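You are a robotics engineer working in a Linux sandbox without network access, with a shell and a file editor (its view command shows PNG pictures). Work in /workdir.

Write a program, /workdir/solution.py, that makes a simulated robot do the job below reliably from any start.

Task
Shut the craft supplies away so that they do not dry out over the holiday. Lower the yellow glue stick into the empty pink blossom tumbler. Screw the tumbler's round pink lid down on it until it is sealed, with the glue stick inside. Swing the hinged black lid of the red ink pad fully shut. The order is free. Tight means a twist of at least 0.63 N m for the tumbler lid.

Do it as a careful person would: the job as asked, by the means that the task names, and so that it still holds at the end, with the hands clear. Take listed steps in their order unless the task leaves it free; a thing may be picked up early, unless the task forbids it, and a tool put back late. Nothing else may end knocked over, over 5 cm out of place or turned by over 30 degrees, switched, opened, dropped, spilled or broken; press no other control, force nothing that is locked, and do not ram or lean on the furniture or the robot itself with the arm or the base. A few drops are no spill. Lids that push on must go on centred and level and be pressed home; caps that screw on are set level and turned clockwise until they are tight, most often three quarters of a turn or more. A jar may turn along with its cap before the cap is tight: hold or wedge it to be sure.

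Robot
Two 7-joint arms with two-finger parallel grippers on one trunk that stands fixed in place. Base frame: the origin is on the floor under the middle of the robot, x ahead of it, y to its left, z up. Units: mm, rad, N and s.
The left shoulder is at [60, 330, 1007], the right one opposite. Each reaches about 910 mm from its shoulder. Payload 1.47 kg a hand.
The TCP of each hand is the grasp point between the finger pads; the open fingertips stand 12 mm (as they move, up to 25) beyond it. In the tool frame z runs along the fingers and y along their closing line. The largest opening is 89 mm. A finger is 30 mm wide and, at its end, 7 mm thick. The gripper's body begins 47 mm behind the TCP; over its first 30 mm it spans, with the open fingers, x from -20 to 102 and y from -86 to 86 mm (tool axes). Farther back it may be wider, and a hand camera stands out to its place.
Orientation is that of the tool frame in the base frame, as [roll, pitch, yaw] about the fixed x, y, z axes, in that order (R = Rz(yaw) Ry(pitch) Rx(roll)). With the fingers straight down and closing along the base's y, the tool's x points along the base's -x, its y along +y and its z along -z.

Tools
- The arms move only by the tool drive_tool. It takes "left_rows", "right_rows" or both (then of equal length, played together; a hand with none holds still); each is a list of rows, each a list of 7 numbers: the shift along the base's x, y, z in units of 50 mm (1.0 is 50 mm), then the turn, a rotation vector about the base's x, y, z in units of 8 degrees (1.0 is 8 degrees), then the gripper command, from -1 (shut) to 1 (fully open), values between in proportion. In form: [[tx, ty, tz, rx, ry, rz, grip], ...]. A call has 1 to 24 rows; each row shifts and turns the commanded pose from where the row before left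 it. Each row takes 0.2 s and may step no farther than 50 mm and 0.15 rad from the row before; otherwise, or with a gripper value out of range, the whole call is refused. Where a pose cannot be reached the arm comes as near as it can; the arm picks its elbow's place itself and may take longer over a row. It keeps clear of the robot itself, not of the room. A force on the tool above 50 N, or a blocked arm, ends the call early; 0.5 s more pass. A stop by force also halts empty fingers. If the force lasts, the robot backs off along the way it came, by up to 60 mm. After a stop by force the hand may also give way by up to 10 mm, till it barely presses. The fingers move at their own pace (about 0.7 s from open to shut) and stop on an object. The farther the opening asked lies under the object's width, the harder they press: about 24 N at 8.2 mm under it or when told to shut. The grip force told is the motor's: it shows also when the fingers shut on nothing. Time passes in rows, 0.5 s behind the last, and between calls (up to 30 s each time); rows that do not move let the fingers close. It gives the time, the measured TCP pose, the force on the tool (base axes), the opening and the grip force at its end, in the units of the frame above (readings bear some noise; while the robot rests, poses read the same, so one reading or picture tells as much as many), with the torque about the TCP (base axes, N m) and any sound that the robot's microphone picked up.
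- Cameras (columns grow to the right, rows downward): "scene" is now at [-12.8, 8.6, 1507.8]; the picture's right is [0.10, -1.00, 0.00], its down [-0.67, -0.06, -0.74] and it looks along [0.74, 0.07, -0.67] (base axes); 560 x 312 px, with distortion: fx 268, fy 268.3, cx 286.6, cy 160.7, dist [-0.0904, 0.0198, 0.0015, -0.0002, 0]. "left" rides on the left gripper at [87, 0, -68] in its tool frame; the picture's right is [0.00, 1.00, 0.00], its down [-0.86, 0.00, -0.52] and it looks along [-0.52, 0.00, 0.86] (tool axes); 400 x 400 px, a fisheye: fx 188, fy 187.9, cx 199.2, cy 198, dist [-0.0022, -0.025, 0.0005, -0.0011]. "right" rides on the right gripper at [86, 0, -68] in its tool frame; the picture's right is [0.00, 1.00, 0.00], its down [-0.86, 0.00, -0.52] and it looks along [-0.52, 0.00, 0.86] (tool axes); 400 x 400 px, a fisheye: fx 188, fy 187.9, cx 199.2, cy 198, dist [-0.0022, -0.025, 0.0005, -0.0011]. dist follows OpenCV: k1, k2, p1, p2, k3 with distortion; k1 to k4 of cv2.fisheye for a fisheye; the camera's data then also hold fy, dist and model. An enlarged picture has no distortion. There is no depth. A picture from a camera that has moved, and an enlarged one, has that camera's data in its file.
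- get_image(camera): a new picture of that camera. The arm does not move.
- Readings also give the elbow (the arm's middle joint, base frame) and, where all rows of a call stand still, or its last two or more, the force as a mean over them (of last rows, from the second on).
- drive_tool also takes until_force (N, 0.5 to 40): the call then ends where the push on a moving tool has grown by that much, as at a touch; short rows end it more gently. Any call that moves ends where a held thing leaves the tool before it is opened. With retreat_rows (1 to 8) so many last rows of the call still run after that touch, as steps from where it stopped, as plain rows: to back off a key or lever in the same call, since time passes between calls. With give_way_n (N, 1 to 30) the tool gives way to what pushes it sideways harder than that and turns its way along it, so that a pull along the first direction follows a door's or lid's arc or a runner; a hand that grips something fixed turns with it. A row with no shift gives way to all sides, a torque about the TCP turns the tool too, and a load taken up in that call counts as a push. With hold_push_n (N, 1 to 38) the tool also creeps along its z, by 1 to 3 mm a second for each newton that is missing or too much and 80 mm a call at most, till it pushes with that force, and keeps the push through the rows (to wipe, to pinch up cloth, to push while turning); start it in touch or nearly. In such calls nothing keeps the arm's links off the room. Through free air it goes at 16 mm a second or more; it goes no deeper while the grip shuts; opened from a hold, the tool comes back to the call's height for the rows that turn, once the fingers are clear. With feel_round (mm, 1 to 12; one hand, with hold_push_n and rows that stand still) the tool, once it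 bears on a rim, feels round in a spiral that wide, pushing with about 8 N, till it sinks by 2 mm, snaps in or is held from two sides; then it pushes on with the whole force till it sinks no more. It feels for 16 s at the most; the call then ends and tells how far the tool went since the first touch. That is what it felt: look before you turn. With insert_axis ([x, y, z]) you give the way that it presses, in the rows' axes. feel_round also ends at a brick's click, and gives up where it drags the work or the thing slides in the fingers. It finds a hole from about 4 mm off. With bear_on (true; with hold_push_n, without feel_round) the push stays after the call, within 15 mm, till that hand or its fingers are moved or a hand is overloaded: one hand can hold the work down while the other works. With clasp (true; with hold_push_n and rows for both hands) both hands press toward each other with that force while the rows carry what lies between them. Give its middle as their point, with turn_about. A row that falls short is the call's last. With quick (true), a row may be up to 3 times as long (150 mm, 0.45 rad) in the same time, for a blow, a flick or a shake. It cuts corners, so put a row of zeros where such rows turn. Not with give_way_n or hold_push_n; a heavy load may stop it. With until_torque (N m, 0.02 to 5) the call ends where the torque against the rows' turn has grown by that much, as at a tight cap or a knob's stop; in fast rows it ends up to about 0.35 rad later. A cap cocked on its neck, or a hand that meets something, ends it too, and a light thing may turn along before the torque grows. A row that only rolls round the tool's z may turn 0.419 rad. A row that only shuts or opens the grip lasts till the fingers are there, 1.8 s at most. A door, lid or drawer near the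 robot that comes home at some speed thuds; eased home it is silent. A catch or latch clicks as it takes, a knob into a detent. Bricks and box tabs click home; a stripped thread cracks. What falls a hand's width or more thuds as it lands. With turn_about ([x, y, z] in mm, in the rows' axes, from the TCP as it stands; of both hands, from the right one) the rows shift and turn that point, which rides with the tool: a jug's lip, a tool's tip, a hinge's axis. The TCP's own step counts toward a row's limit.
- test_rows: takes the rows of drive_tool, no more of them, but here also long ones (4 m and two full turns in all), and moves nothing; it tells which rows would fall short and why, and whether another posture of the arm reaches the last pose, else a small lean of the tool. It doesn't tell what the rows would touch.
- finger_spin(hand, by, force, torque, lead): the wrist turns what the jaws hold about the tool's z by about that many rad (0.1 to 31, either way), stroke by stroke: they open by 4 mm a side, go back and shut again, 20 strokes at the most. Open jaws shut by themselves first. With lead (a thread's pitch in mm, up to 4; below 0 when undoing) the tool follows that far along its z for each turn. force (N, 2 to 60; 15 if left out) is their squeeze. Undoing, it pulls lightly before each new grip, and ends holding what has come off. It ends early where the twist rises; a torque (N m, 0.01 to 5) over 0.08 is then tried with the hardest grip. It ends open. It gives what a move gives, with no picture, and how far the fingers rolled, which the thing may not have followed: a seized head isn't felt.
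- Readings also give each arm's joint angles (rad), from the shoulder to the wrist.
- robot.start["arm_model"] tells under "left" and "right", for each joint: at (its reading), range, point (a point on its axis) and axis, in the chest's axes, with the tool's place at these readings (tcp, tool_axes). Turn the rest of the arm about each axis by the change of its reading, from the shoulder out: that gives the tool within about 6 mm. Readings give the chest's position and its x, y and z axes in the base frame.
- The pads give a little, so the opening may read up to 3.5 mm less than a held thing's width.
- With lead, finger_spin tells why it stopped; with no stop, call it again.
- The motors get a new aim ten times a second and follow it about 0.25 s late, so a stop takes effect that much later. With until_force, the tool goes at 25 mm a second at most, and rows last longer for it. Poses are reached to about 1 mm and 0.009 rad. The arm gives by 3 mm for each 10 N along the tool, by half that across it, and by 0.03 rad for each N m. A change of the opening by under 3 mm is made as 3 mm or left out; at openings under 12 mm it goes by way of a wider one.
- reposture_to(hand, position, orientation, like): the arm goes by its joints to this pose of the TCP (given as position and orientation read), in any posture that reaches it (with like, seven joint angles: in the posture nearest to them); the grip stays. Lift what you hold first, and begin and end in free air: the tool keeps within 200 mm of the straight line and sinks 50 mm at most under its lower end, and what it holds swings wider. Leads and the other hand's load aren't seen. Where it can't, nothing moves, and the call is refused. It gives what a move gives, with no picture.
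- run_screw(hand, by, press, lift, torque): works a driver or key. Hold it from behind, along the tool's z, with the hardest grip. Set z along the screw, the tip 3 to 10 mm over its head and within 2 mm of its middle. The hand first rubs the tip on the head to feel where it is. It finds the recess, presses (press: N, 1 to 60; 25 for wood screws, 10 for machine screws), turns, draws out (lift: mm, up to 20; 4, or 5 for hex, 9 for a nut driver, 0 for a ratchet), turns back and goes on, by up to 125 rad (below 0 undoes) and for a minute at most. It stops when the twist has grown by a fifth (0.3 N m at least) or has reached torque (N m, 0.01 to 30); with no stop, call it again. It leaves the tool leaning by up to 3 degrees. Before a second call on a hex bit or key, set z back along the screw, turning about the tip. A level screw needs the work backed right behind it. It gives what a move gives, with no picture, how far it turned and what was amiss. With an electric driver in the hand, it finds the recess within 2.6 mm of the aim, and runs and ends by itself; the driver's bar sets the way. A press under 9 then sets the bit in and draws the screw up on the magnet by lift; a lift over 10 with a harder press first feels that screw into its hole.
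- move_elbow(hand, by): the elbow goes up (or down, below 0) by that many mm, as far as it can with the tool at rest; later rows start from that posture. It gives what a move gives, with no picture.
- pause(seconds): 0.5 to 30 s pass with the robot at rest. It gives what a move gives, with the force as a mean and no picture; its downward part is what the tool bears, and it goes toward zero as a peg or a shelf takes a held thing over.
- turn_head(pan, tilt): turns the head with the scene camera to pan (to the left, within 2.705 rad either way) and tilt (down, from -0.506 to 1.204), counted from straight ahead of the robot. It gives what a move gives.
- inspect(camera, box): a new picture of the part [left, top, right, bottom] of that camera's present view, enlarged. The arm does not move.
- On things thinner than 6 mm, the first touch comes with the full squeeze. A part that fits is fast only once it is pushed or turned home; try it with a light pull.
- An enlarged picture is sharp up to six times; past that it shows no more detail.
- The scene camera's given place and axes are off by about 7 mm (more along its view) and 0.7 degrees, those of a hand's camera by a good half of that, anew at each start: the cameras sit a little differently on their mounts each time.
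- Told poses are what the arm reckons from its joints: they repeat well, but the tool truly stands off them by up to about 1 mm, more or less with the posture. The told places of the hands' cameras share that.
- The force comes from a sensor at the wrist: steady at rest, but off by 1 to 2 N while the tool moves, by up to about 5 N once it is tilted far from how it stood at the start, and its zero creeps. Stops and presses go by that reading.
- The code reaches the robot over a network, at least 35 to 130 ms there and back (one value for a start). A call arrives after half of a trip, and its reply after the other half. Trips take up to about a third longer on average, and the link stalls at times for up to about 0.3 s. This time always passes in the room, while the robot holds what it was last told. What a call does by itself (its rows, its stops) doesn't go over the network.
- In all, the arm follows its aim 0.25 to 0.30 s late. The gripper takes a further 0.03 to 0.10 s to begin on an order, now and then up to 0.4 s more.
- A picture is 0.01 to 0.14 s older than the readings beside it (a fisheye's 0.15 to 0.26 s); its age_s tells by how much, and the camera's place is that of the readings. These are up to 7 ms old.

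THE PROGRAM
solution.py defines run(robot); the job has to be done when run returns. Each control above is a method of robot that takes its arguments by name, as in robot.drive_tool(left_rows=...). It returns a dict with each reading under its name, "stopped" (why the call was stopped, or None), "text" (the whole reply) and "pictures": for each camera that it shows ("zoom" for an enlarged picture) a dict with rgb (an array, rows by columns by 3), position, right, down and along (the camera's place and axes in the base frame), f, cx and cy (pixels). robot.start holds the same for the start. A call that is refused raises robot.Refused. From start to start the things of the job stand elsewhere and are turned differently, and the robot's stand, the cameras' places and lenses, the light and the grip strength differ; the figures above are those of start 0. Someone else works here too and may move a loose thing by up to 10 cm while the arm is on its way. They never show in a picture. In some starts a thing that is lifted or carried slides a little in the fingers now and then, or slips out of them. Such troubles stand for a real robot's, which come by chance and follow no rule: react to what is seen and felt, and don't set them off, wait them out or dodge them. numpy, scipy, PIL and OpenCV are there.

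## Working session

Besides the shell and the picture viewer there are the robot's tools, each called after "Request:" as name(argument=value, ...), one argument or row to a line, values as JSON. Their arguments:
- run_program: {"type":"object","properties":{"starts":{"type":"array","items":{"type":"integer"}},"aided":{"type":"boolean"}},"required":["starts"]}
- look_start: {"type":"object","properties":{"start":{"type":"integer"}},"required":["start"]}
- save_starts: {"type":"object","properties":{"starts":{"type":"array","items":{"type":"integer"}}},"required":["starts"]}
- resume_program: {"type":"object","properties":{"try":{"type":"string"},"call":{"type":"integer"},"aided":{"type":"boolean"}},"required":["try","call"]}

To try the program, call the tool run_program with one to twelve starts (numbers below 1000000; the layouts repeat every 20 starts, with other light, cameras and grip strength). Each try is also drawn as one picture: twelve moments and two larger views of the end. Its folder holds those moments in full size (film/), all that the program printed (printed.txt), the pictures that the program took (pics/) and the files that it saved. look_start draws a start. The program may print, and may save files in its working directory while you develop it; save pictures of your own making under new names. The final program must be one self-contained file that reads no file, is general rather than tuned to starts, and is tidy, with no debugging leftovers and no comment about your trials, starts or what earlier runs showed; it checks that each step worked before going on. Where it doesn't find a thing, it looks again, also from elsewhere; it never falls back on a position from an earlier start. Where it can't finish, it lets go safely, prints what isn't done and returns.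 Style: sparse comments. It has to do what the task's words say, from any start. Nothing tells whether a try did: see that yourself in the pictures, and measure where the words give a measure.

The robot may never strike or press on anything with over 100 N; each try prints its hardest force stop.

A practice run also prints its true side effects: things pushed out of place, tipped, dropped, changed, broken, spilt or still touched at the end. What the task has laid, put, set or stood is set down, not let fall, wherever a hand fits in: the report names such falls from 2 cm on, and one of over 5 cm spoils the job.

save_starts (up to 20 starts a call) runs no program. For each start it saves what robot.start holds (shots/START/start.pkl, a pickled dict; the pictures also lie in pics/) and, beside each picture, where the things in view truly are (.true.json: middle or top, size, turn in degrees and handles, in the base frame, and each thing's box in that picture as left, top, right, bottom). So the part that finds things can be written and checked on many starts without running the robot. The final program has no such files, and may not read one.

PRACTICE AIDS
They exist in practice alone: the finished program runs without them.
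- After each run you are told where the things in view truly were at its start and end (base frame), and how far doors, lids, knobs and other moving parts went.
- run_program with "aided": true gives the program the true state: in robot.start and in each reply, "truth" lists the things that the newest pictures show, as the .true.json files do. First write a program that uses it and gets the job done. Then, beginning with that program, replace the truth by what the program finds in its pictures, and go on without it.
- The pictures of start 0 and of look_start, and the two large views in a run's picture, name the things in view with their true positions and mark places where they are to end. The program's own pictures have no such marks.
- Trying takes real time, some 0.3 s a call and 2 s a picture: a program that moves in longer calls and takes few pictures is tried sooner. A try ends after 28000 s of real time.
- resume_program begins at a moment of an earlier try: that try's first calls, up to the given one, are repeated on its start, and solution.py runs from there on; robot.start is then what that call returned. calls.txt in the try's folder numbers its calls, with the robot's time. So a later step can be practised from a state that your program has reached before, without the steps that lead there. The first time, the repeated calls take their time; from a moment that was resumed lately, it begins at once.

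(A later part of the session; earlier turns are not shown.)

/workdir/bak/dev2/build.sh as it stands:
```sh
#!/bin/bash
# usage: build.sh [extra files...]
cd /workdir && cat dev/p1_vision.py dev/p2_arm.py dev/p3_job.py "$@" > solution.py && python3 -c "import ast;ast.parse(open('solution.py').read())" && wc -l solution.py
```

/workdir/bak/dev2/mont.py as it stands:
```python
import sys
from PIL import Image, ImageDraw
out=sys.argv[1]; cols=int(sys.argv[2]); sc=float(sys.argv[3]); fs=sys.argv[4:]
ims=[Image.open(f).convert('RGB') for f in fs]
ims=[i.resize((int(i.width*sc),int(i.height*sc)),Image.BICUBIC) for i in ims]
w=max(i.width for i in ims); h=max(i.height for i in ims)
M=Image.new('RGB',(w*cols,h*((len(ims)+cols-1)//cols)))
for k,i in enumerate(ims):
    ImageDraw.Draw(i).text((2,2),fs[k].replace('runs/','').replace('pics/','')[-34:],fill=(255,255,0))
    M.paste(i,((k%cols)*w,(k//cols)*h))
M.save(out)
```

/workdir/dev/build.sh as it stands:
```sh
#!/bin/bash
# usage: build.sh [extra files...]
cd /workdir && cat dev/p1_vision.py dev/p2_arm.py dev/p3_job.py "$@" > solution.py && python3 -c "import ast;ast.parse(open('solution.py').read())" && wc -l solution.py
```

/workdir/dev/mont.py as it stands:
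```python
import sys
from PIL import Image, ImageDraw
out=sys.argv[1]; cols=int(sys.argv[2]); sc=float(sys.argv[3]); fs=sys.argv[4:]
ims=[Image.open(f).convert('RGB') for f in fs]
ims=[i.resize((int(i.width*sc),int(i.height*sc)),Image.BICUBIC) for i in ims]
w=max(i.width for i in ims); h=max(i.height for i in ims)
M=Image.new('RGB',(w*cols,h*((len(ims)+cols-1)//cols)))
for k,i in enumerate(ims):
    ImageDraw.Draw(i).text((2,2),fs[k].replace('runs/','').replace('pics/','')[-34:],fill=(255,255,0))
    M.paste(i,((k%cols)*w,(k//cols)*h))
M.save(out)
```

Request:
run_program(
  starts=[2500,2521,2542,2563,2586,2607,2628,2649,2664,2685],
)

```text
start 2500: the program ran to its end; ended at 269 s after 151 calls; force stops 0; side effects: none; picture: runs/049_start2500/film.png
truly, at the start (base frame, mm): glue stick middle [770.0, 20.0, 788.0], turned -90.0 degrees; tumbler top [790.0, -100.0, 744.0], turned -90.0 degrees; blossom tumbler middle [790.0, -100.0, 811.0], turned -90.0 degrees; ink pad lid middle [784.0, 150.0, 784.0], turned to 100.6 degrees (shut 0.0, open 180.0)
truly, at the end (base frame, mm): glue stick middle [668.0, -84.0, 792.0], turned -88.0 degrees; tumbler top [676.0, -89.0, 744.0], turned -93.0 degrees; blossom tumbler middle [676.0, -89.0, 811.0], turned -93.0 degrees; ink pad lid middle [737.0, 150.0, 755.0], turned to -0.0 degrees (shut 0.0, open 180.0); tumbler lid middle [676.0, -89.0, 880.0], turned -82.0 degrees; ink pad middle [738.0, 150.0, 747.0], turned -90.0 degrees
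truly, parts that move: ink pad lid turns from 0 (shut) to 180 (open) degrees: 100.6 at the start, -0 to 100.6 on the way, -0 at the end; left desk drawer slides from 0 (shut) to 330 (open) mm: 0 at the start, 0 to 0 on the way, 0 at the end; brown gel pen tip slides from 0 (shut) to 4 (open) mm: -0 at the start, -0 to -0 on the way, -0 at the end; brown gel pen clip turns from 0 (shut) to 12 (open) degrees: -0 at the start, -0 to -0 on the way, -0 at the end
The lid took 338 degrees and 0.93 N m.
All done.

start 2521: the program ran to its end; ended at 251 s after 141 calls; force stops 0; side effects: none; picture: runs/049_start2521/film.png
truly, at the start (base frame, mm): glue stick middle [770.0, -30.0, 788.0], turned -90.0 degrees; tumbler top [790.0, -150.0, 744.0], turned -90.0 degrees; blossom tumbler middle [790.0, -150.0, 811.0], turned -90.0 degrees; ink pad lid middle [784.0, 100.0, 784.0], turned to 100.6 degrees (shut 0.0, open 180.0)
truly, at the end (base frame, mm): glue stick middle [682.0, -137.0, 792.0], turned -94.0 degrees; tumbler top [688.0, -135.0, 744.0], turned -95.0 degrees; blossom tumbler middle [688.0, -135.0, 811.0], turned -95.0 degrees; ink pad lid middle [735.0, 99.0, 755.0], turned to -0.0 degrees (shut 0.0, open 180.0); tumbler lid middle [688.0, -135.0, 880.0], turned -83.0 degrees
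truly, parts that move: ink pad lid turns from 0 (shut) to 180 (open) degrees: 100.6 at the start, -0 to 100.6 on the way, -0 at the end; left desk drawer slides from 0 (shut) to 330 (open) mm: 0 at the start, 0 to 0 on the way, 0 at the end; brown gel pen tip slides from 0 (shut) to 4 (open) mm: -0 at the start, -0 to -0 on the way, -0 at the end; brown gel pen clip turns from 0 (shut) to 12 (open) degrees: -0 at the start, -0 to -0 on the way, -0 at the end
The lid took 341 degrees and 0.85 N m.
All done.

start 2542: the program ran to its end; ended at 777 s after 485 calls; force stops 0; side effects: none; picture: runs/049_start2542/film.png
truly, at the start (base frame, mm): glue stick middle [720.0, 120.0, 788.0], turned -90.0 degrees; tumbler top [740.0, 0.0, 744.0], turned -90.0 degrees; blossom tumbler middle [740.0, 0.0, 811.0], turned -90.0 degrees; ink pad lid middle [734.0, 250.0, 784.0], turned to 100.6 degrees (shut 0.0, open 180.0)
truly, at the end (base frame, mm): tumbler top [637.0, -26.0, 744.0], turned -89.0 degrees; blossom tumbler middle [637.0, -26.0, 811.0], turned -89.0 degrees; ink pad lid middle [686.0, 250.0, 755.0], turned to -0.0 degrees (shut 0.0, open 180.0); ink pad middle [687.0, 250.0, 747.0], turned -90.0 degrees; lilac puffy sticker middle [865.0, 308.0, 741.0], turned -90.0 degrees; rose puffy sticker middle [895.0, 332.0, 741.0], turned -90.0 degrees; brown gel pen tip middle [871.0, -246.0, 746.0], slid to -0.0 (shut 0.0, open 4.0); sticker sheet middle [900.0, 320.0, 740.0], turned -90.0 degrees
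truly, parts that move: ink pad lid turns from 0 (shut) to 180 (open) degrees: 100.6 at the start, -0 to 100.6 on the way, -0 at the end; left desk drawer slides from 0 (shut) to 330 (open) mm: 0 at the start, 0 to 0 on the way, 0 at the end; brown gel pen tip slides from 0 (shut) to 4 (open) mm: -0 at the start, -0 to -0 on the way, -0 at the end; brown gel pen clip turns from 0 (shut) to 12 (open) degrees: -0 at the start, -0 to -0 on the way, -0 at the end; blue wave pen clip turns from 0 (shut) to 12 (open) degrees: -0 at the start, -0 to -0 on the way, -0 at the end
stow_stick: the tumbler is not where it was seen
seal: the tumbler is not where it was seen
seal: the tumbler is nowhere to be seen
seal: the tumbler is not where it was seen
seal: the tumbler is nowhere to be seen
seal: the tumbler is not where it was seen
seal: the tumbler is nowhere to be seen
seal: the tumbler is not where it was seen
seal: the tumbler is nowhere to be seen
seal: the lid is not between the fingers
seal: the lid does not go over the neck
seal: the lid does not go over the neck
seal: the lid does not go over the neck
Not done: sealing the tumbler

start 2563: the program ran to its end; ended at 237 s after 121 calls; force stops 0; side effects: none; picture: runs/049_start2563/film.png
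truly, at the start (base frame, mm): glue stick middle [620.0, 70.0, 788.0], turned -90.0 degrees; tumbler top [640.0, -50.0, 744.0], turned -90.0 degrees; blossom tumbler middle [640.0, -50.0, 811.0], turned -90.0 degrees; ink pad lid middle [634.0, 200.0, 784.0], turned to 100.6 degrees (shut 0.0, open 180.0)
truly, at the end (base frame, mm): glue stick middle [652.0, -60.0, 792.0], turned -101.0 degrees; tumbler top [639.0, -50.0, 744.0], turned -92.0 degrees; blossom tumbler middle [639.0, -50.0, 811.0], turned -92.0 degrees; ink pad lid middle [585.0, 200.0, 755.0], turned to -0.0 degrees (shut 0.0, open 180.0); brown gel pen tip middle [771.0, -296.0, 746.0], slid to -0.0 (shut 0.0, open 4.0); ink pad middle [586.0, 200.0, 747.0], turned -90.0 degrees; pale pink highlighter cap middle [794.0, -279.0, 745.0], turned -82.0 degrees; lilac puffy sticker middle [765.0, 258.0, 741.0], turned -90.0 degrees; blossom notebook middle [834.0, -396.0, 747.0], turned -81.0 degrees; raised right page middle [855.0, -527.0, 786.0], its own corners [[742.0, -483.0, 753.0], [764.0, -608.0, 802.0], [966.0, -577.0, 802.0], [948.0, -451.0, 753.0]], 96% lying open; rose highlighter cap middle [791.0, -264.0, 746.0], turned -83.0 degrees; rose puffy sticker middle [795.0, 282.0, 741.0], turned -90.0 degrees; tumbler lid middle [639.0, -50.0, 880.0], turned -78.0 degrees; coral felt pen cap middle [795.0, -245.0, 746.0], turned -87.0 degrees; sticker sheet middle [800.0, 270.0, 740.0], turned -90.0 degrees; blue wave pen middle [828.0, -299.0, 745.0], turned -84.0 degrees
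truly, parts that move: ink pad lid turns from 0 (shut) to 180 (open) degrees: 100.6 at the start, -0 to 100.6 on the way, -0 at the end; notebook cover turns from 0 (shut) to 180 (open) degrees: 180 at the start, 180 to 180 on the way, 180 at the end; left desk drawer slides from 0 (shut) to 330 (open) mm: 0 at the start, 0 to 0 on the way, 0 at the end; brown gel pen tip slides from 0 (shut) to 4 (open) mm: -0 at the start, -0 to -0 on the way, -0 at the end; brown gel pen clip turns from 0 (shut) to 12 (open) degrees: -0 at the start, -0 to -0 on the way, -0 at the end
The lid took 338 degrees and 0.84 N m.
All done.

start 2586: the program ran to its end; ended at 268 s after 146 calls; force stops 0; side effects: none; picture: runs/049_start2586/film.png
truly, at the start (base frame, mm): glue stick middle [670.0, 70.0, 788.0], turned -90.0 degrees; tumbler top [690.0, -50.0, 744.0], turned -90.0 degrees; blossom tumbler middle [690.0, -50.0, 811.0], turned -90.0 degrees; ink pad lid middle [684.0, 200.0, 784.0], turned to 100.6 degrees (shut 0.0, open 180.0); tumbler lid middle [650.0, -200.0, 751.0], turned -90.0 degrees
truly, at the end (base frame, mm): glue stick middle [671.0, -68.0, 792.0], turned -104.0 degrees; tumbler top [660.0, -60.0, 744.0], turned -92.0 degrees; blossom tumbler middle [660.0, -60.0, 811.0], turned -92.0 degrees; ink pad lid middle [635.0, 199.0, 755.0], turned to -0.0 degrees (shut 0.0, open 180.0); ink pad middle [636.0, 199.0, 747.0], turned -90.0 degrees; tumbler lid middle [660.0, -60.0, 880.0], turned -82.0 degrees; brown gel pen tip middle [821.0, -296.0, 746.0], slid to -0.0 (shut 0.0, open 4.0); lilac puffy sticker middle [815.0, 258.0, 741.0], turned -90.0 degrees; pale pink highlighter cap middle [844.0, -279.0, 745.0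], turned -82.0 degrees; rose highlighter cap middle [841.0, -264.0, 746.0], turned -83.0 degrees; rose puffy sticker middle [845.0, 282.0, 741.0], turned -90.0 degrees; blossom notebook middle [884.0, -396.0, 747.0], turned -81.0 degrees; raised right page middle [905.0, -527.0, 786.0], its own corners [[792.0, -483.0, 753.0], [814.0, -608.0, 802.0], [1016.0, -577.0, 802.0], [998.0, -451.0, 753.0]], 96% lying open; coral felt pen cap middle [845.0, -245.0, 746.0], turned -87.0 degrees; sticker sheet middle [850.0, 270.0, 740.0], turned -90.0 degrees; blue wave pen middle [878.0, -299.0, 745.0], turned -84.0 degrees
truly, parts that move: ink pad lid turns from 0 (shut) to 180 (open) degrees: 100.6 at the start, -0 to 100.6 on the way, -0 at the end; left desk drawer slides from 0 (shut) to 330 (open) mm: 0 at the start, 0 to 0 on the way, 0 at the end; brown gel pen tip slides from 0 (shut) to 4 (open) mm: -0 at the start, -0 to -0 on the way, -0 at the end; brown gel pen clip turns from 0 (shut) to 12 (open) degrees: -0 at the start, -0 to -0 on the way, -0 at the end
The lid took 339 degrees and 0.97 N m.
All done.

start 2607: the program ran to its end; ended at 228 s after 129 calls; force stops 0; side effects: none; picture: runs/049_start2607/film.png
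truly, at the start (base frame, mm): glue stick middle [670.0, -30.0, 788.0], turned -90.0 degrees; blossom tumbler middle [690.0, -150.0, 811.0], turned -90.0 degrees; ink pad lid middle [684.0, 100.0, 784.0], turned to 100.6 degrees (shut 0.0, open 180.0); ink pad middle [634.0, 100.0, 747.0], turned -90.0 degrees
truly, at the end (base frame, mm): glue stick middle [691.0, -146.0, 792.0], turned -153.0 degrees; tumbler top [691.0, -150.0, 744.0], turned -95.0 degrees; blossom tumbler middle [691.0, -150.0, 811.0], turned -95.0 degrees; ink pad lid middle [637.0, 98.0, 755.0], turned to -0.0 degrees (shut 0.0, open 180.0); tumbler lid middle [691.0, -150.0, 880.0], turned -80.0 degrees; brown gel pen tip middle [821.0, -396.0, 746.0], slid to -0.0 (shut 0.0, open 4.0); rose highlighter cap middle [841.0, -364.0, 746.0], turned -83.0 degrees; pale pink highlighter cap middle [844.0, -379.0, 745.0], turned -82.0 degrees; coral felt pen cap middle [845.0, -345.0, 746.0], turned -87.0 degrees; blue wave pen middle [878.0, -399.0, 745.0], turned -84.0 degrees; brown gel pen middle [880.0, -387.0, 745.0], turned -81.0 degrees; blossom notebook middle [884.0, -496.0, 747.0], turned -81.0 degrees; rose highlighter middle [897.0, -357.0, 745.0], turned -83.0 degrees; pale pink highlighter middle [900.0, -372.0, 745.0], turned -82.0 degrees; brown gel pen clip middle [916.0, -385.0, 748.0], turned to -0.0 degrees (shut 0.0, open 12.0); coral felt pen middle [901.0, -342.0, 745.0], turned -87.0 degrees
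truly, parts that move: ink pad lid turns from 0 (shut) to 180 (open) degrees: 100.6 at the start, -0 to 100.6 on the way, -0 at the end; blue wave pen clip turns from 0 (shut) to 12 (open) degrees: -0 at the start, -0 to -0 on the way, -0 at the end; left desk drawer slides from 0 (shut) to 330 (open) mm: 0 at the start, 0 to 0 on the way, 0 at the end; brown gel pen tip slides from 0 (shut) to 4 (open) mm: -0 at the start, -0 to -0 on the way, -0 at the end; brown gel pen clip turns from 0 (shut) to 12 (open) degrees: -0 at the start, -0 to -0 on the way, -0 at the end
The lid took 340 degrees and 0.86 N m.
All done.

start 2628: the program ran to its end; ended at 570 s after 388 calls; force stops 0; side effects: none; picture: runs/049_start2628/film.png
truly, at the start (base frame, mm): glue stick middle [720.0, 170.0, 788.0], turned -90.0 degrees; tumbler top [740.0, 50.0, 744.0], turned -90.0 degrees; blossom tumbler middle [740.0, 50.0, 811.0], turned -90.0 degrees; ink pad lid middle [734.0, 300.0, 784.0], turned to 100.6 degrees (shut 0.0, open 180.0)
truly, at the end (base frame, mm): glue stick middle [616.0, 30.0, 792.0], turned -120.0 degrees; tumbler top [616.0, 31.0, 744.0], turned -88.0 degrees; blossom tumbler middle [616.0, 31.0, 811.0], turned -88.0 degrees; ink pad lid middle [685.0, 300.0, 755.0], turned to -0.0 degrees (shut 0.0, open 180.0); ink pad middle [686.0, 300.0, 747.0], turned -90.0 degrees; lilac puffy sticker middle [865.0, 358.0, 741.0], turned -90.0 degrees; rose puffy sticker middle [895.0, 382.0, 741.0], turned -90.0 degrees; sticker sheet middle [900.0, 370.0, 740.0], turned -90.0 degrees; red felt pen cap middle [927.0, -636.0, 861.0], turned 78.0 degrees; raised right page middle [955.0, -427.0, 786.0], its own corners [[843.0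, -383.0, 753.0], [864.0, -508.0, 802.0], [1066.0, -476.0, 802.0], [1048.0, -351.0, 753.0]], 96% lying open; brown felt pen cap middle [938.0, -627.0, 861.0], turned -12.0 degrees; tumbler lid middle [700.0, -100.0, 751.0], turned -90.0 degrees
truly, parts that move: ink pad lid turns from 0 (shut) to 180 (open) degrees: 100.6 at the start, -0 to 100.6 on the way, -0 at the end; left desk drawer slides from 0 (shut) to 330 (open) mm: 0 at the start, 0 to 0 on the way, 0 at the end; brown gel pen tip slides from 0 (shut) to 4 (open) mm: -0 at the start, -0 to -0 on the way, -0 at the end; brown gel pen clip turns from 0 (shut) to 12 (open) degrees: -0 at the start, -0 to -0 on the way, -0 at the end; blue wave pen clip turns from 0 (shut) to 12 (open) degrees: -0 at the start, -0 to -0 on the way, -0 at the end
shut_pad: the pad is not where it was seen
stow_stick: the views of the tumbler disagree
stow_stick: the views of the tumbler disagree
stow_stick: stopped in row 4 (left hand): the held thing left the tool
stow_stick: stopped in row 5 (left hand): the held thing left the tool
stow_stick: room had to be made for taking the stick
seal: the lid is not where it was seen
seal: the lid is nowhere to be seen
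seal: the lid is not where it was seen
seal: the lid is nowhere to be seen
seal: the lid is not where it was seen
seal: the lid is nowhere to be seen
seal: the lid is not where it was seen
seal: the lid is nowhere to be seen
seal: the lid is not where it was seen
seal: the lid is nowhere to be seen
seal: the lid is not where it was seen
seal: the lid is nowhere to be seen
Not done: sealing the tumbler

start 2649: the program ran to its end; ended at 234 s after 125 calls; force stops 0; side effects: none; picture: runs/049_start2649/film.png
truly, at the start (base frame, mm): glue stick middle [620.0, 70.0, 788.0], turned -90.0 degrees; tumbler top [640.0, -50.0, 744.0], turned -90.0 degrees; blossom tumbler middle [640.0, -50.0, 811.0], turned -90.0 degrees; ink pad lid middle [634.0, 200.0, 784.0], turned to 100.6 degrees (shut 0.0, open 180.0)
truly, at the end (base frame, mm): glue stick middle [647.0, -54.0, 792.0], turned -97.0 degrees; tumbler top [639.0, -48.0, 744.0], turned -92.0 degrees; blossom tumbler middle [639.0, -48.0, 811.0], turned -92.0 degrees; ink pad lid middle [585.0, 199.0, 755.0], turned to -0.0 degrees (shut 0.0, open 180.0); brown gel pen tip middle [771.0, -296.0, 746.0], slid to -0.0 (shut 0.0, open 4.0); ink pad middle [586.0, 199.0, 747.0], turned -90.0 degrees; pale pink highlighter cap middle [794.0, -279.0, 745.0], turned -82.0 degrees; lilac puffy sticker middle [765.0, 258.0, 741.0], turned -90.0 degrees; blossom notebook middle [834.0, -396.0, 747.0], turned -81.0 degrees; rose highlighter cap middle [791.0, -264.0, 746.0], turned -83.0 degrees; raised right page middle [855.0, -527.0, 786.0], its own corners [[742.0, -483.0, 753.0], [764.0, -608.0, 802.0], [966.0, -577.0, 802.0], [948.0, -451.0, 753.0]], 96% lying open; rose puffy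 sticker middle [795.0, 282.0, 741.0], turned -90.0 degrees; tumbler lid middle [639.0, -48.0, 880.0], turned -80.0 degrees; coral felt pen cap middle [795.0, -245.0, 746.0], turned -87.0 degrees; blue wave pen middle [828.0, -299.0, 745.0], turned -84.0 degrees; sticker sheet middle [800.0, 270.0, 740.0], turned -90.0 degrees
truly, parts that move: ink pad lid turns from 0 (shut) to 180 (open) degrees: 100.6 at the start, -0 to 100.6 on the way, -0 at the end; notebook cover turns from 0 (shut) to 180 (open) degrees: 180 at the start, 180 to 180 on the way, 180 at the end; left desk drawer slides from 0 (shut) to 330 (open) mm: 0 at the start, 0 to 0 on the way, 0 at the end; brown gel pen tip slides from 0 (shut) to 4 (open) mm: -0 at the start, -0 to -0 on the way, -0 at the end; brown gel pen clip turns from 0 (shut) to 12 (open) degrees: -0 at the start, -0 to -0 on the way, -0 at the end
The lid took 339 degrees and 0.89 N m.
All done.

start 2664: the program ran to its end; ended at 289 s after 165 calls; force stops 0; side effects: none; picture: runs/049_start2664/film.png
truly, at the start (base frame, mm): glue stick middle [720.0, -30.0, 788.0], turned -90.0 degrees; tumbler top [740.0, -150.0, 744.0], turned -90.0 degrees; blossom tumbler middle [740.0, -150.0, 811.0], turned -90.0 degrees; ink pad lid middle [734.0, 100.0, 784.0], turned to 100.6 degrees (shut 0.0, open 180.0)
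truly, at the end (base frame, mm): glue stick middle [692.0, -135.0, 792.0], turned -139.0 degrees; tumbler top [692.0, -134.0, 744.0], turned -95.0 degrees; blossom tumbler middle [692.0, -134.0, 811.0], turned -95.0 degrees; ink pad lid middle [684.0, 99.0, 755.0], turned to -0.0 degrees (shut 0.0, open 180.0); tumbler lid middle [692.0, -134.0, 880.0], turned -93.0 degrees; brown gel pen tip middle [871.0, -396.0, 746.0], slid to -0.0 (shut 0.0, open 4.0); rose highlighter cap middle [891.0, -364.0, 746.0], turned -83.0 degrees; pale pink highlighter cap middle [894.0, -379.0, 745.0], turned -82.0 degrees; coral felt pen cap middle [895.0, -345.0, 746.0], turned -87.0 degrees
truly, parts that move: ink pad lid turns from 0 (shut) to 180 (open) degrees: 100.6 at the start, -0 to 100.6 on the way, -0 at the end; left desk drawer slides from 0 (shut) to 330 (open) mm: 0 at the start, 0 to 0 on the way, 0 at the end; kitchen scale tare button slides from 0 (shut) to 2 (open) mm: -0 at the start, -0 to -0 on the way, -0 at the end; brown gel pen tip slides from 0 (shut) to 4 (open) mm: -0 at the start, -0 to -0 on the way, -0 at the end; brown gel pen clip turns from 0 (shut) to 12 (open) degrees: -0 at the start, -0 to -0 on the way, -0 at the end
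stow_stick: the views of the tumbler disagree
The lid took 339 degrees and 0.90 N m.
All done.

start 2685: the program ran to its end; ended at 226 s after 125 calls; force stops 0; side effects: none; picture: runs/049_start2685/film.png
truly, at the start (base frame, mm): glue stick middle [620.0, 20.0, 788.0], turned -90.0 degrees; tumbler top [640.0, -100.0, 744.0], turned -90.0 degrees; blossom tumbler middle [640.0, -100.0, 811.0], turned -90.0 degrees; ink pad lid middle [634.0, 150.0, 784.0], turned to 100.6 degrees (shut 0.0, open 180.0); tumbler lid middle [600.0, -250.0, 751.0], turned -90.0 degrees; ink pad middle [584.0, 150.0, 747.0], turned -90.0 degrees
truly, at the end (base frame, mm): glue stick middle [636.0, -96.0, 792.0], turned -125.0 degrees; tumbler top [640.0, -100.0, 744.0], turned -96.0 degrees; blossom tumbler middle [640.0, -100.0, 811.0], turned -96.0 degrees; ink pad lid middle [584.0, 150.0, 755.0], turned to -0.0 degrees (shut 0.0, open 180.0); tumbler lid middle [640.0, -100.0, 880.0], turned -85.0 degrees; brown gel pen tip middle [771.0, -346.0, 746.0], slid to -0.0 (shut 0.0, open 4.0); pale pink highlighter cap middle [794.0, -329.0, 745.0], turned -82.0 degrees; rose highlighter cap middle [791.0, -314.0, 746.0], turned -83.0 degrees; coral felt pen cap middle [795.0, -295.0, 746.0], turned -87.0 degrees; blue wave pen middle [828.0, -349.0, 745.0], turned -84.0 degrees; blossom notebook middle [834.0, -446.0, 747.0], turned -81.0 degrees; brown gel pen middle [830.0, -337.0, 745.0], turned -81.0 degrees; raised right page middle [855.0, -577.0, 786.0], its own corners [[742.0, -533.0, 753.0], [764.0, -658.0, 802.0], [966.0, -627.0, 802.0], [948.0, -501.0, 753.0]], 96% lying open; lilac puffy sticker middle [765.0, 208.0, 741.0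], turned -90.0 degrees; rose puffy sticker middle [795.0, 232.0, 741.0], turned -90.0 degrees; pale pink highlighter middle [850.0, -322.0, 745.0], turned -82.0 degrees
truly, parts that move: ink pad lid turns from 0 (shut) to 180 (open) degrees: 100.6 at the start, -0 to 100.6 on the way, -0 at the end; left desk drawer slides from 0 (shut) to 330 (open) mm: 0 at the start, 0 to 0 on the way, 0 at the end; brown gel pen tip slides from 0 (shut) to 4 (open) mm: -0 at the start, -0 to -0 on the way, -0 at the end; brown gel pen clip turns from 0 (shut) to 12 (open) degrees: -0 at the start, -0 to -0 on the way, -0 at the end
The lid took 339 degrees and 0.86 N m.
All done.
```

View /workdir/runs/049_start2542/film.png

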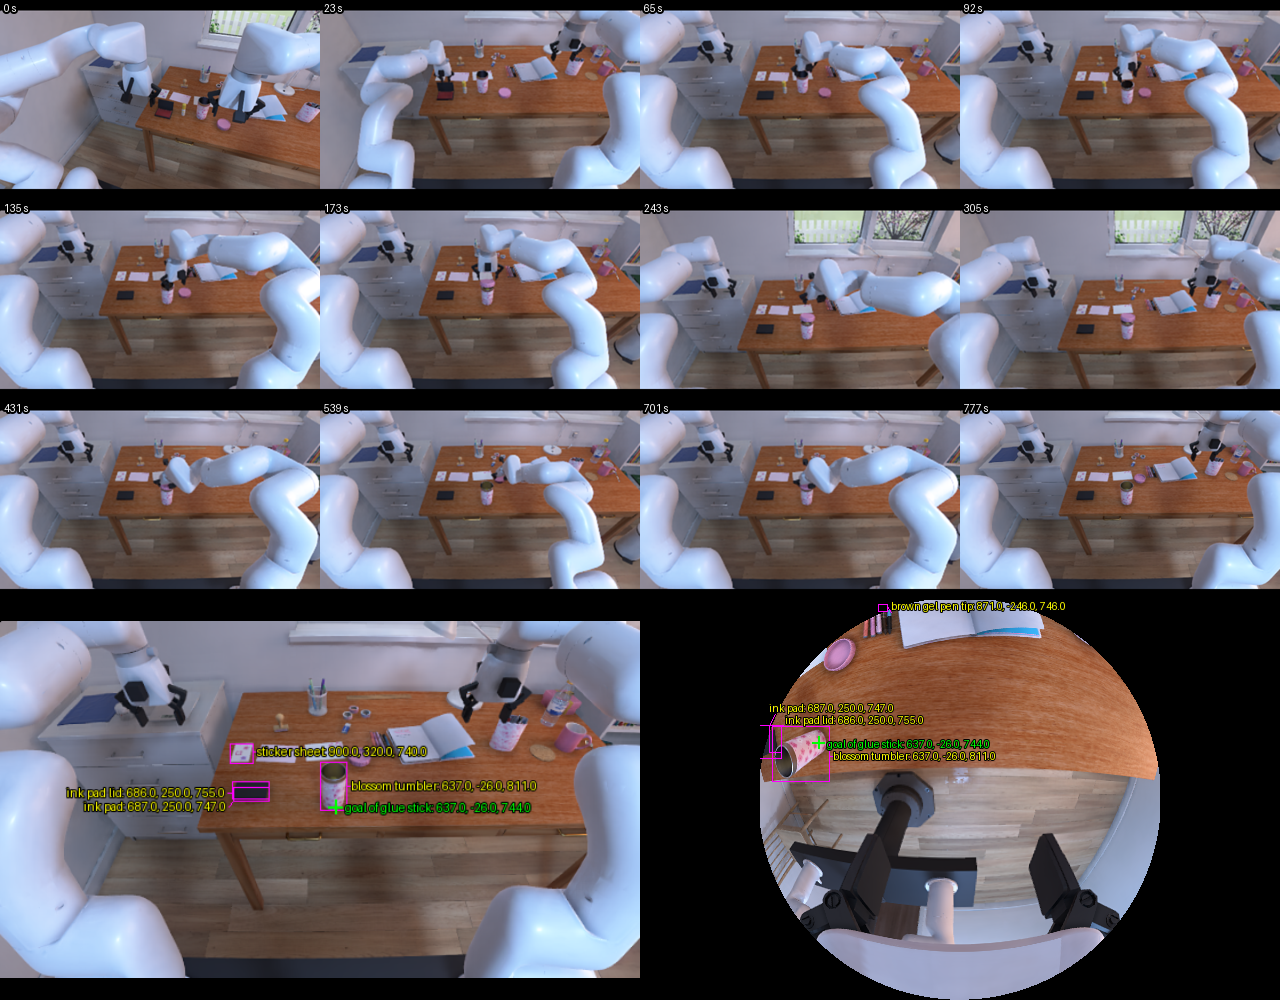

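```bash
cd /workdir && for s in 2542 2628; do echo $s; ls runs/049_start$s/pics/*.png | xargs -n1 basename | sed 's/.png//' | tr '\n' ' '; echo; done
```

```text
2542
000_left 000_right 000_scene 005_zoom 008_left 010_left 021_left 026_zoom 029_left 032_zoom 035_right 038_zoom 041_zoom 043_zoom 044_zoom 063_zoom 066_right 069_zoom 075_left 078_zoom 086_left 099_right 102_zoom 105_right 107_zoom 110_right 114_zoom 137_right 144_zoom 146_zoom 148_zoom 150_zoom 152_right 156_left 159_zoom 162_right 165_zoom 167_zoom 169_zoom 171_zoom 175_right 178_left 181_zoom 185_right 188_zoom 190_zoom 192_zoom 194_zoom 196_right 200_left 203_zoom 205_right 209_zoom 211_zoom 213_zoom 215_zoom 217_right 220_left 224_zoom 227_right 229_zoom 237_right 240_zoom 272_zoom 274_right 276_zoom 278_right 281_zoom 359_zoom 362_right 364_zoom 367_right 369_zoom 449_zoom 452_right 455_zoom 457_right 460_zoom 
2628
000_left 000_right 000_scene 005_zoom 007_left 011_zoom 013_left 016_left 025_left 030_zoom 033_left 037_zoom 039_zoom 042_zoom 048_zoom 050_left 054_zoom 056_zoom 059_zoom 064_zoom 068_left 072_zoom 076_zoom 079_zoom 080_zoom 082_zoom 100_zoom 103_right 107_zoom 109_zoom 113_zoom 114_zoom 116_zoom 121_left 123_zoom 134_zoom 138_right 140_zoom 145_left 148_zoom 164_zoom 168_right 170_zoom 176_left 178_zoom 193_zoom 195_right 199_zoom 204_left 208_zoom 216_left 229_right 232_zoom 236_right 238_zoom 240_right 243_zoom 245_right 247_zoom 252_zoom 254_zoom 256_zoom 259_right 262_left 265_zoom 268_right 271_zoom 273_right 276_zoom 279_right 282_zoom 287_zoom 289_zoom 291_zoom 293_right 296_left 299_zoom 303_right 305_zoom 307_right 309_zoom 313_zoom 315_right 319_zoom 323_zoom 325_zoom 327_zoom 329_right 332_left 335_zoom 338_right 340_zoom 342_right 345_zoom 347_right 349_zoom 353_zoom 356_zoom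 358_zoom 361_right 364_left 367_zoom 370_right 373_zoom 376_right 379_zoom 382_right 384_zoom 388_zoom 390_zoom 392_zoom 395_right 399_left 402_zoom 405_right 408_zoom 411_right 414_zoom 416_right 419_zoom 423_zoom 425_zoom 427_zoom 429_right 432_left 
```

```bash
cd /workdir && python3 dev/mont.py pics/m49a.png 3 0.8 runs/049_start2542/pics/{107_zoom,110_right,114_zoom,137_right,144_zoom,159_zoom,162_right,227_right,229_zoom,237_right,240_zoom,272_zoom}.png; python3 dev/mont.py pics/m49b.png 3 0.8 runs/049_start2628/pics/{232_zoom,238_zoom,240_right,243_zoom,245_right,247_zoom,252_zoom,259_right,262_left}.png; sed -n 84,112p runs/049_start2542/calls.txt | tr '\n' ';'
```

```text
84 142.8 s get_image;85 144.8 s drive_tool;86 144.9 s inspect;87 147.2 s drive_tool;88 148.1 s drive_tool;89 148.2 s get_image;90 154.6 s drive_tool;91 155.5 s drive_tool;92 155.6 s inspect;93 156.6 s drive_tool;94 157.7 s drive_tool;95 161.7 s drive_tool;96 163.3 s drive_tool;97 165.8 s drive_tool;98 166.6 s drive_tool;99 167.7 s drive_tool;100 170.5 s drive_tool;101 171.4 s drive_tool;102 172.8 s drive_tool;103 174.5 s drive_tool;104 176.9 s drive_tool;105 180.8 s reposture_to;106 184.7 s drive_tool;107 189.3 s drive_tool;108 191.1 s drive_tool;109 194.1 s drive_tool;110 195.1 s drive_tool;111 195.2 s get_image;112 197.7 s drive_tool;
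```

View /workdir/pics/m49a.png

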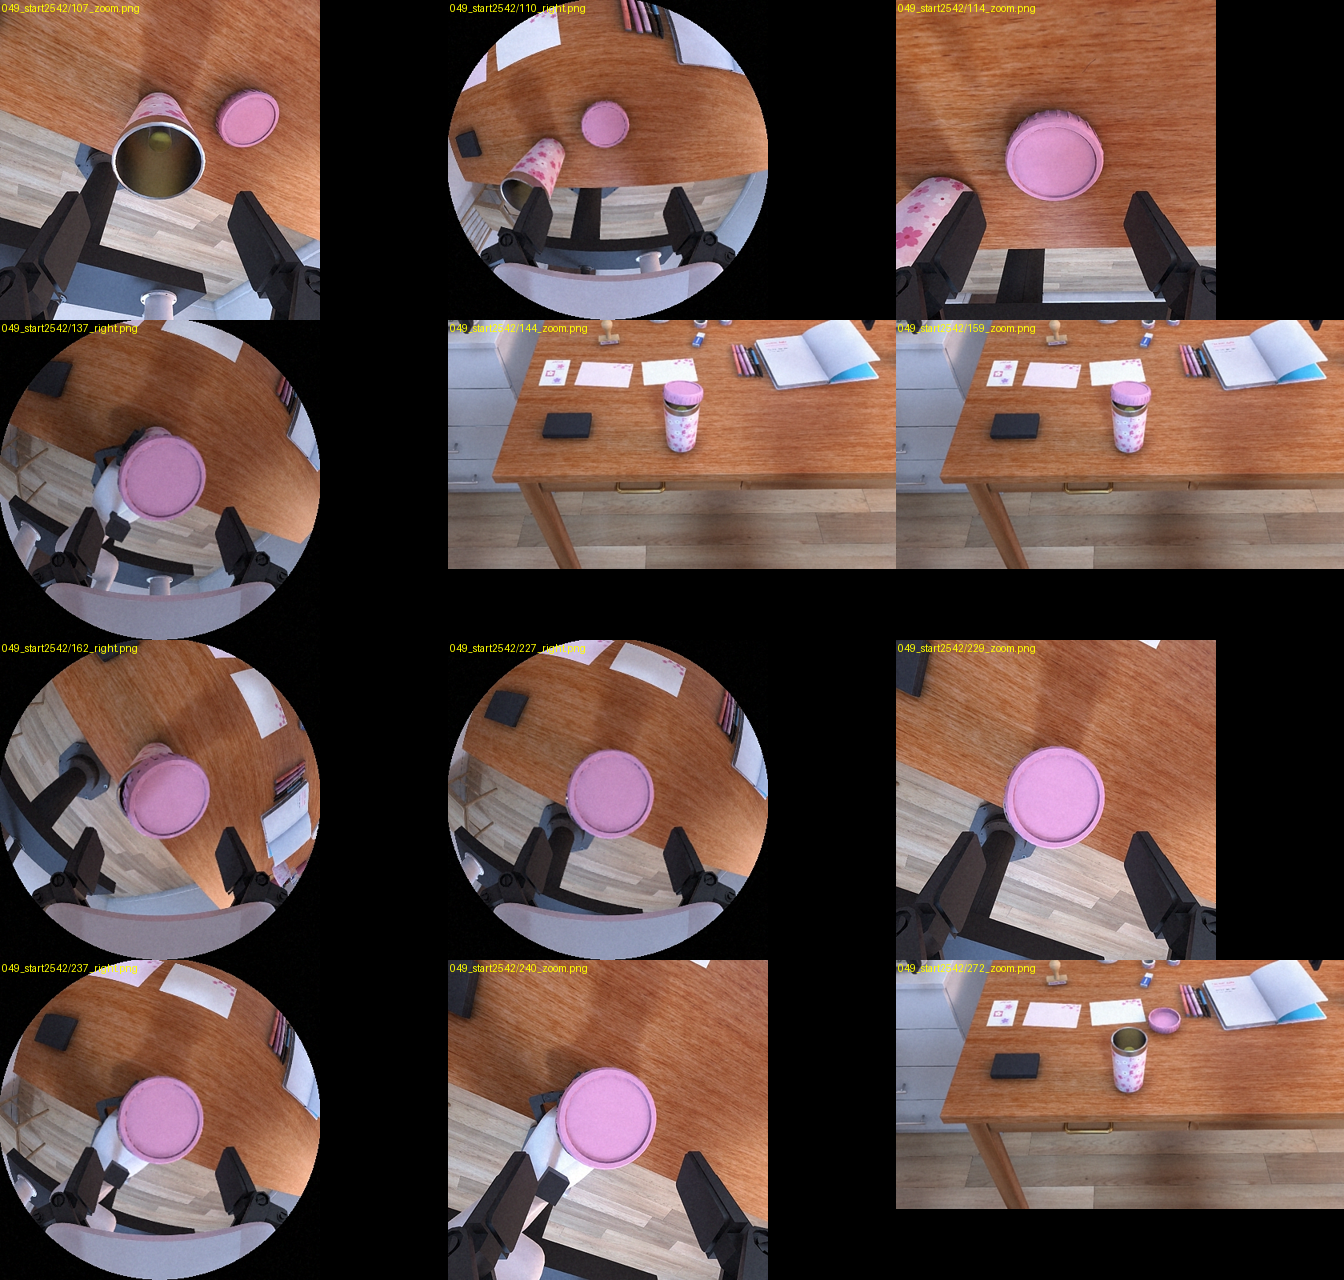

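View /workdir/pics/m49b.png

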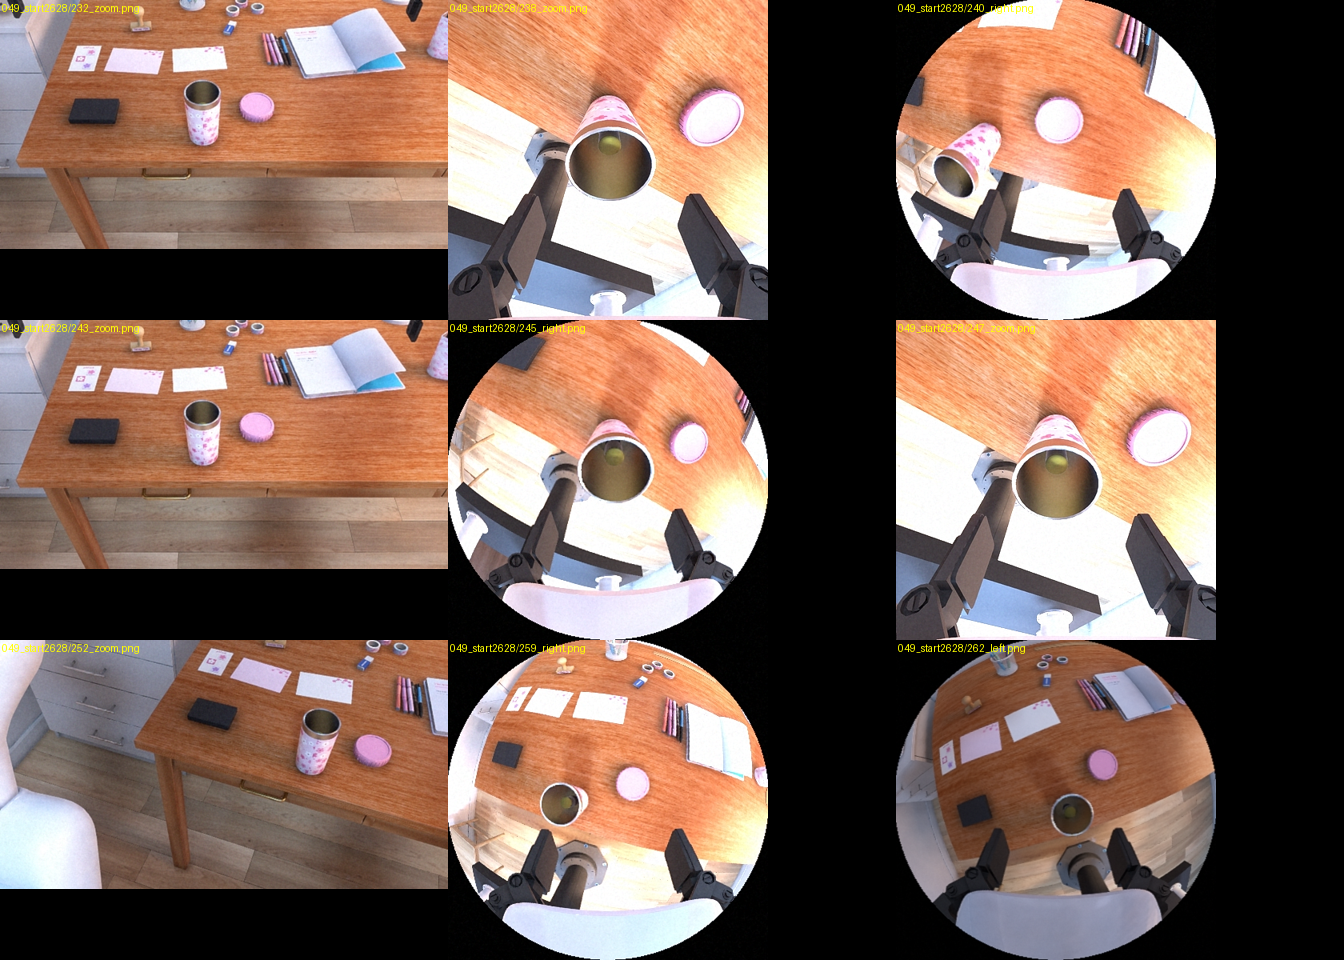

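```bash
cd /workdir && cat > dev/m7.py <<'EOF'

def MAIN(robot):
    s = robot.start
    print('at the call', s['right_position'], s['right_orientation'], s['right_force'], s['right_ft_torque'], s['right_width'], s['right_grip_force'])
    r = robot.get_image(camera='right'); robot.inspect(camera='right', box=[80, 80, 320, 320])
    r2 = robot.inspect(camera='scene', box=[220, 70, 340, 190])
    print([(t['name'], t.get('centre'), t.get('tilt')) for t in r['truth'] + r2['truth'] if t['name'] in ('blossom tumbler', 'tumbler lid')])
EOF
dev/build.sh dev/trace.py dev/m7.py
```

```text
1137 solution.py
```

Request:
resume_program(
  try="049_start2542",
  call=99,
  aided=true,
)

```text
start 2542: the program ran to its end; ended at 168 s after 3 calls; force stops 0; side effects: tumbler/cap is still touched; picture: runs/050_start2542/film.png
truly, at the start (base frame, mm): glue stick middle [720.0, 120.0, 788.0], turned -90.0 degrees; tumbler top [740.0, 0.0, 744.0], turned -90.0 degrees; blossom tumbler middle [740.0, 0.0, 811.0], turned -90.0 degrees; ink pad lid middle [734.0, 250.0, 784.0], turned to 100.6 degrees (shut 0.0, open 180.0)
truly, at the end (base frame, mm): glue stick middle [646.0, -31.0, 793.0], turned -110.0 degrees; tumbler top [644.0, -30.0, 744.0], turned -90.0 degrees; blossom tumbler middle [644.0, -30.0, 811.0], turned -90.0 degrees; ink pad lid middle [686.0, 250.0, 755.0], turned to -0.0 degrees (shut 0.0, open 180.0); tumbler lid middle [645.0, -30.0, 913.0], turned -90.0 degrees; left desk drawer middle [749.0, 71.0, 653.0], slid to 0.0 (shut 0.0, open 330.0); white postcard middle [900.0, 0.0, 740.0], turned -84.0 degrees; ink pad middle [687.0, 250.0, 747.0], turned -90.0 degrees; coral felt pen cap middle [895.0, -195.0, 746.0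], turned -87.0 degrees; rose highlighter cap middle [891.0, -214.0, 746.0], turned -83.0 degrees; brown gel pen tip middle [871.0, -246.0, 746.0], slid to -0.0 (shut 0.0, open 4.0); pale pink highlighter cap middle [894.0, -229.0, 745.0], turned -82.0 degrees; pink postcard middle [890.0, 180.0, 740.0], turned -95.0 degrees; brown gel pen middle [930.0, -237.0, 745.0], turned -81.0 degrees; coral felt pen middle [951.0, -192.0, 745.0], turned -87.0 degrees; rose highlighter middle [947.0, -207.0, 745.0], turned -83.0 degrees
truly, parts that move: ink pad lid turns from 0 (shut) to 180 (open) degrees: 100.6 at the start, -0 to 100.6 on the way, -0 at the end; left desk drawer slides from 0 (shut) to 330 (open) mm: 0 at the start, 0 to 0 on the way, 0 at the end; notebook cover turns from 0 (shut) to 180 (open) degrees: 180 at the start, 180 to 180 on the way, 180 at the end; brown gel pen tip slides from 0 (shut) to 4 (open) mm: -0 at the start, -0 to -0 on the way, -0 at the end
at the call [645.4, -30.6, 919.9] [-3.136, 0.002, -0.026] [-0.2, -0.7, 0.0] [0.12, -0.03, 0.01] 86.8 27.8
[('blossom tumbler', [644.0, -30.0, 811.0], 0), ('tumbler lid', [645.0, -30.0, 913.0], 0), ('blossom tumbler', [644.0, -30.0, 811.0], 0), ('tumbler lid', [645.0, -30.0, 913.0], 0)]
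```

Request:
resume_program(
  try="049_start2542",
  call=100,
  aided=true,
)

```text
start 2542: the program ran to its end; ended at 171 s after 3 calls; force stops 0; side effects: tumbler/cap is still touched; picture: runs/051_start2542/film.png
truly, at the start (base frame, mm): glue stick middle [720.0, 120.0, 788.0], turned -90.0 degrees; tumbler top [740.0, 0.0, 744.0], turned -90.0 degrees; blossom tumbler middle [740.0, 0.0, 811.0], turned -90.0 degrees; ink pad lid middle [734.0, 250.0, 784.0], turned to 100.6 degrees (shut 0.0, open 180.0)
truly, at the end (base frame, mm): tumbler top [644.0, -30.0, 744.0], turned -90.0 degrees; blossom tumbler middle [644.0, -30.0, 811.0], turned -90.0 degrees; ink pad lid middle [686.0, 250.0, 755.0], turned to -0.0 degrees (shut 0.0, open 180.0); tumbler lid middle [646.0, -29.0, 891.0], turned -90.0 degrees; left desk drawer middle [749.0, 71.0, 653.0], slid to 0.0 (shut 0.0, open 330.0); white postcard middle [900.0, 0.0, 740.0], turned -84.0 degrees; ink pad middle [687.0, 250.0, 747.0], turned -90.0 degrees; coral felt pen cap middle [895.0, -195.0, 746.0], turned -87.0 degrees; rose highlighter cap middle [891.0, -214.0, 746.0], turned -83.0 degrees; brown gel pen tip middle [871.0, -246.0, 746.0], slid to -0.0 (shut 0.0, open 4.0); pale pink highlighter cap middle [894.0, -229.0, 745.0], turned -82.0 degrees; pink postcard middle [890.0, 180.0, 740.0], turned -95.0 degrees; brown gel pen middle [930.0, -237.0, 745.0], turned -81.0 degrees; coral felt pen middle [951.0, -192.0, 745.0], turned -87.0 degrees; rose highlighter middle [947.0, -207.0, 745.0], turned -83.0 degrees; blue wave pen middle [928.0, -249.0, 745.0], turned -84.0 degrees
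truly, parts that move: ink pad lid turns from 0 (shut) to 180 (open) degrees: 100.6 at the start, -0 to 100.6 on the way, -0 at the end; left desk drawer slides from 0 (shut) to 330 (open) mm: 0 at the start, 0 to 0 on the way, 0 at the end; brown gel pen tip slides from 0 (shut) to 4 (open) mm: -0 at the start, -0 to -0 on the way, -0 at the end
at the call [646.0, -29.7, 897.8] [3.138, 0.0, -0.026] [-0.2, -0.4, -0.3] [0.08, -0.03, 0.0] 86.8 28.3
[('blossom tumbler', [644.0, -30.0, 811.0], 0), ('tumbler lid', [646.0, -30.0, 891.0], 6), ('blossom tumbler', [644.0, -30.0, 811.0], 0), ('tumbler lid', [646.0, -29.0, 891.0], 6)]
```

Request:
resume_program(
  try="049_start2542",
  call=96,
  aided=true,
)

```text
start 2542: the program ran to its end; ended at 164 s after 3 calls; force stops 0; side effects: tumbler/cap is still touched; picture: runs/052_start2542/film.png
truly, at the start (base frame, mm): glue stick middle [720.0, 120.0, 788.0], turned -90.0 degrees; tumbler top [740.0, 0.0, 744.0], turned -90.0 degrees; blossom tumbler middle [740.0, 0.0, 811.0], turned -90.0 degrees; ink pad lid middle [734.0, 250.0, 784.0], turned to 100.6 degrees (shut 0.0, open 180.0)
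truly, at the end (base frame, mm): glue stick middle [646.0, -31.0, 793.0], turned -110.0 degrees; tumbler top [644.0, -30.0, 744.0], turned -90.0 degrees; blossom tumbler middle [644.0, -30.0, 811.0], turned -90.0 degrees; ink pad lid middle [686.0, 250.0, 755.0], turned to -0.0 degrees (shut 0.0, open 180.0); tumbler lid middle [700.0, -151.0, 752.0], turned -90.0 degrees; blue wave pen middle [928.0, -249.0, 745.0], turned -84.0 degrees; left desk drawer middle [749.0, 71.0, 653.0], slid to 0.0 (shut 0.0, open 330.0); white postcard middle [900.0, 0.0, 740.0], turned -84.0 degrees; blossom notebook middle [934.0, -346.0, 747.0], turned -81.0 degrees; eraser middle [1040.0, -90.0, 746.0], turned -20.0 degrees; ink pad middle [687.0, 250.0, 747.0], turned -90.0 degrees; pink postcard middle [890.0, 180.0, 740.0], turned -95.0 degrees; raised right page middle [955.0, -477.0, 786.0], its own corners [[843.0, -433.0, 753.0], [864.0, -558.0, 802.0], [1066.0, -527.0, 802.0], [1048.0, -401.0, 753.0]], 96% lying open; notebook cover middle [956.0, -493.0, 742.0], turned to 180.0 degrees (shut 0.0, open 180.0); lilac puffy sticker middle [865.0, 308.0, 741.0], turned -90.0 degrees; white paper tape middle [1130.0, -100.0, 747.0], turned 51.0 degrees
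truly, parts that move: ink pad lid turns from 0 (shut) to 180 (open) degrees: 100.6 at the start, -0 to 100.6 on the way, -0 at the end; left desk drawer slides from 0 (shut) to 330 (open) mm: 0 at the start, 0 to 0 on the way, 0 at the end; notebook cover turns from 0 (shut) to 180 (open) degrees: 180 at the start, 180 to 180 on the way, 180 at the end
at the call [700.3, -151.4, 758.0] [-3.136, 0.002, -0.03] [0.5, -0.6, 2.2] [0.1, 0.08, 0.01] 86.8 27.8
[('blossom tumbler', [644.0, -30.0, 811.0], 0), ('tumbler lid', [700.0, -151.0, 752.0], 0), ('blossom tumbler', [644.0, -30.0, 811.0], 0), ('tumbler lid', [700.0, -151.0, 752.0], 0)]
```

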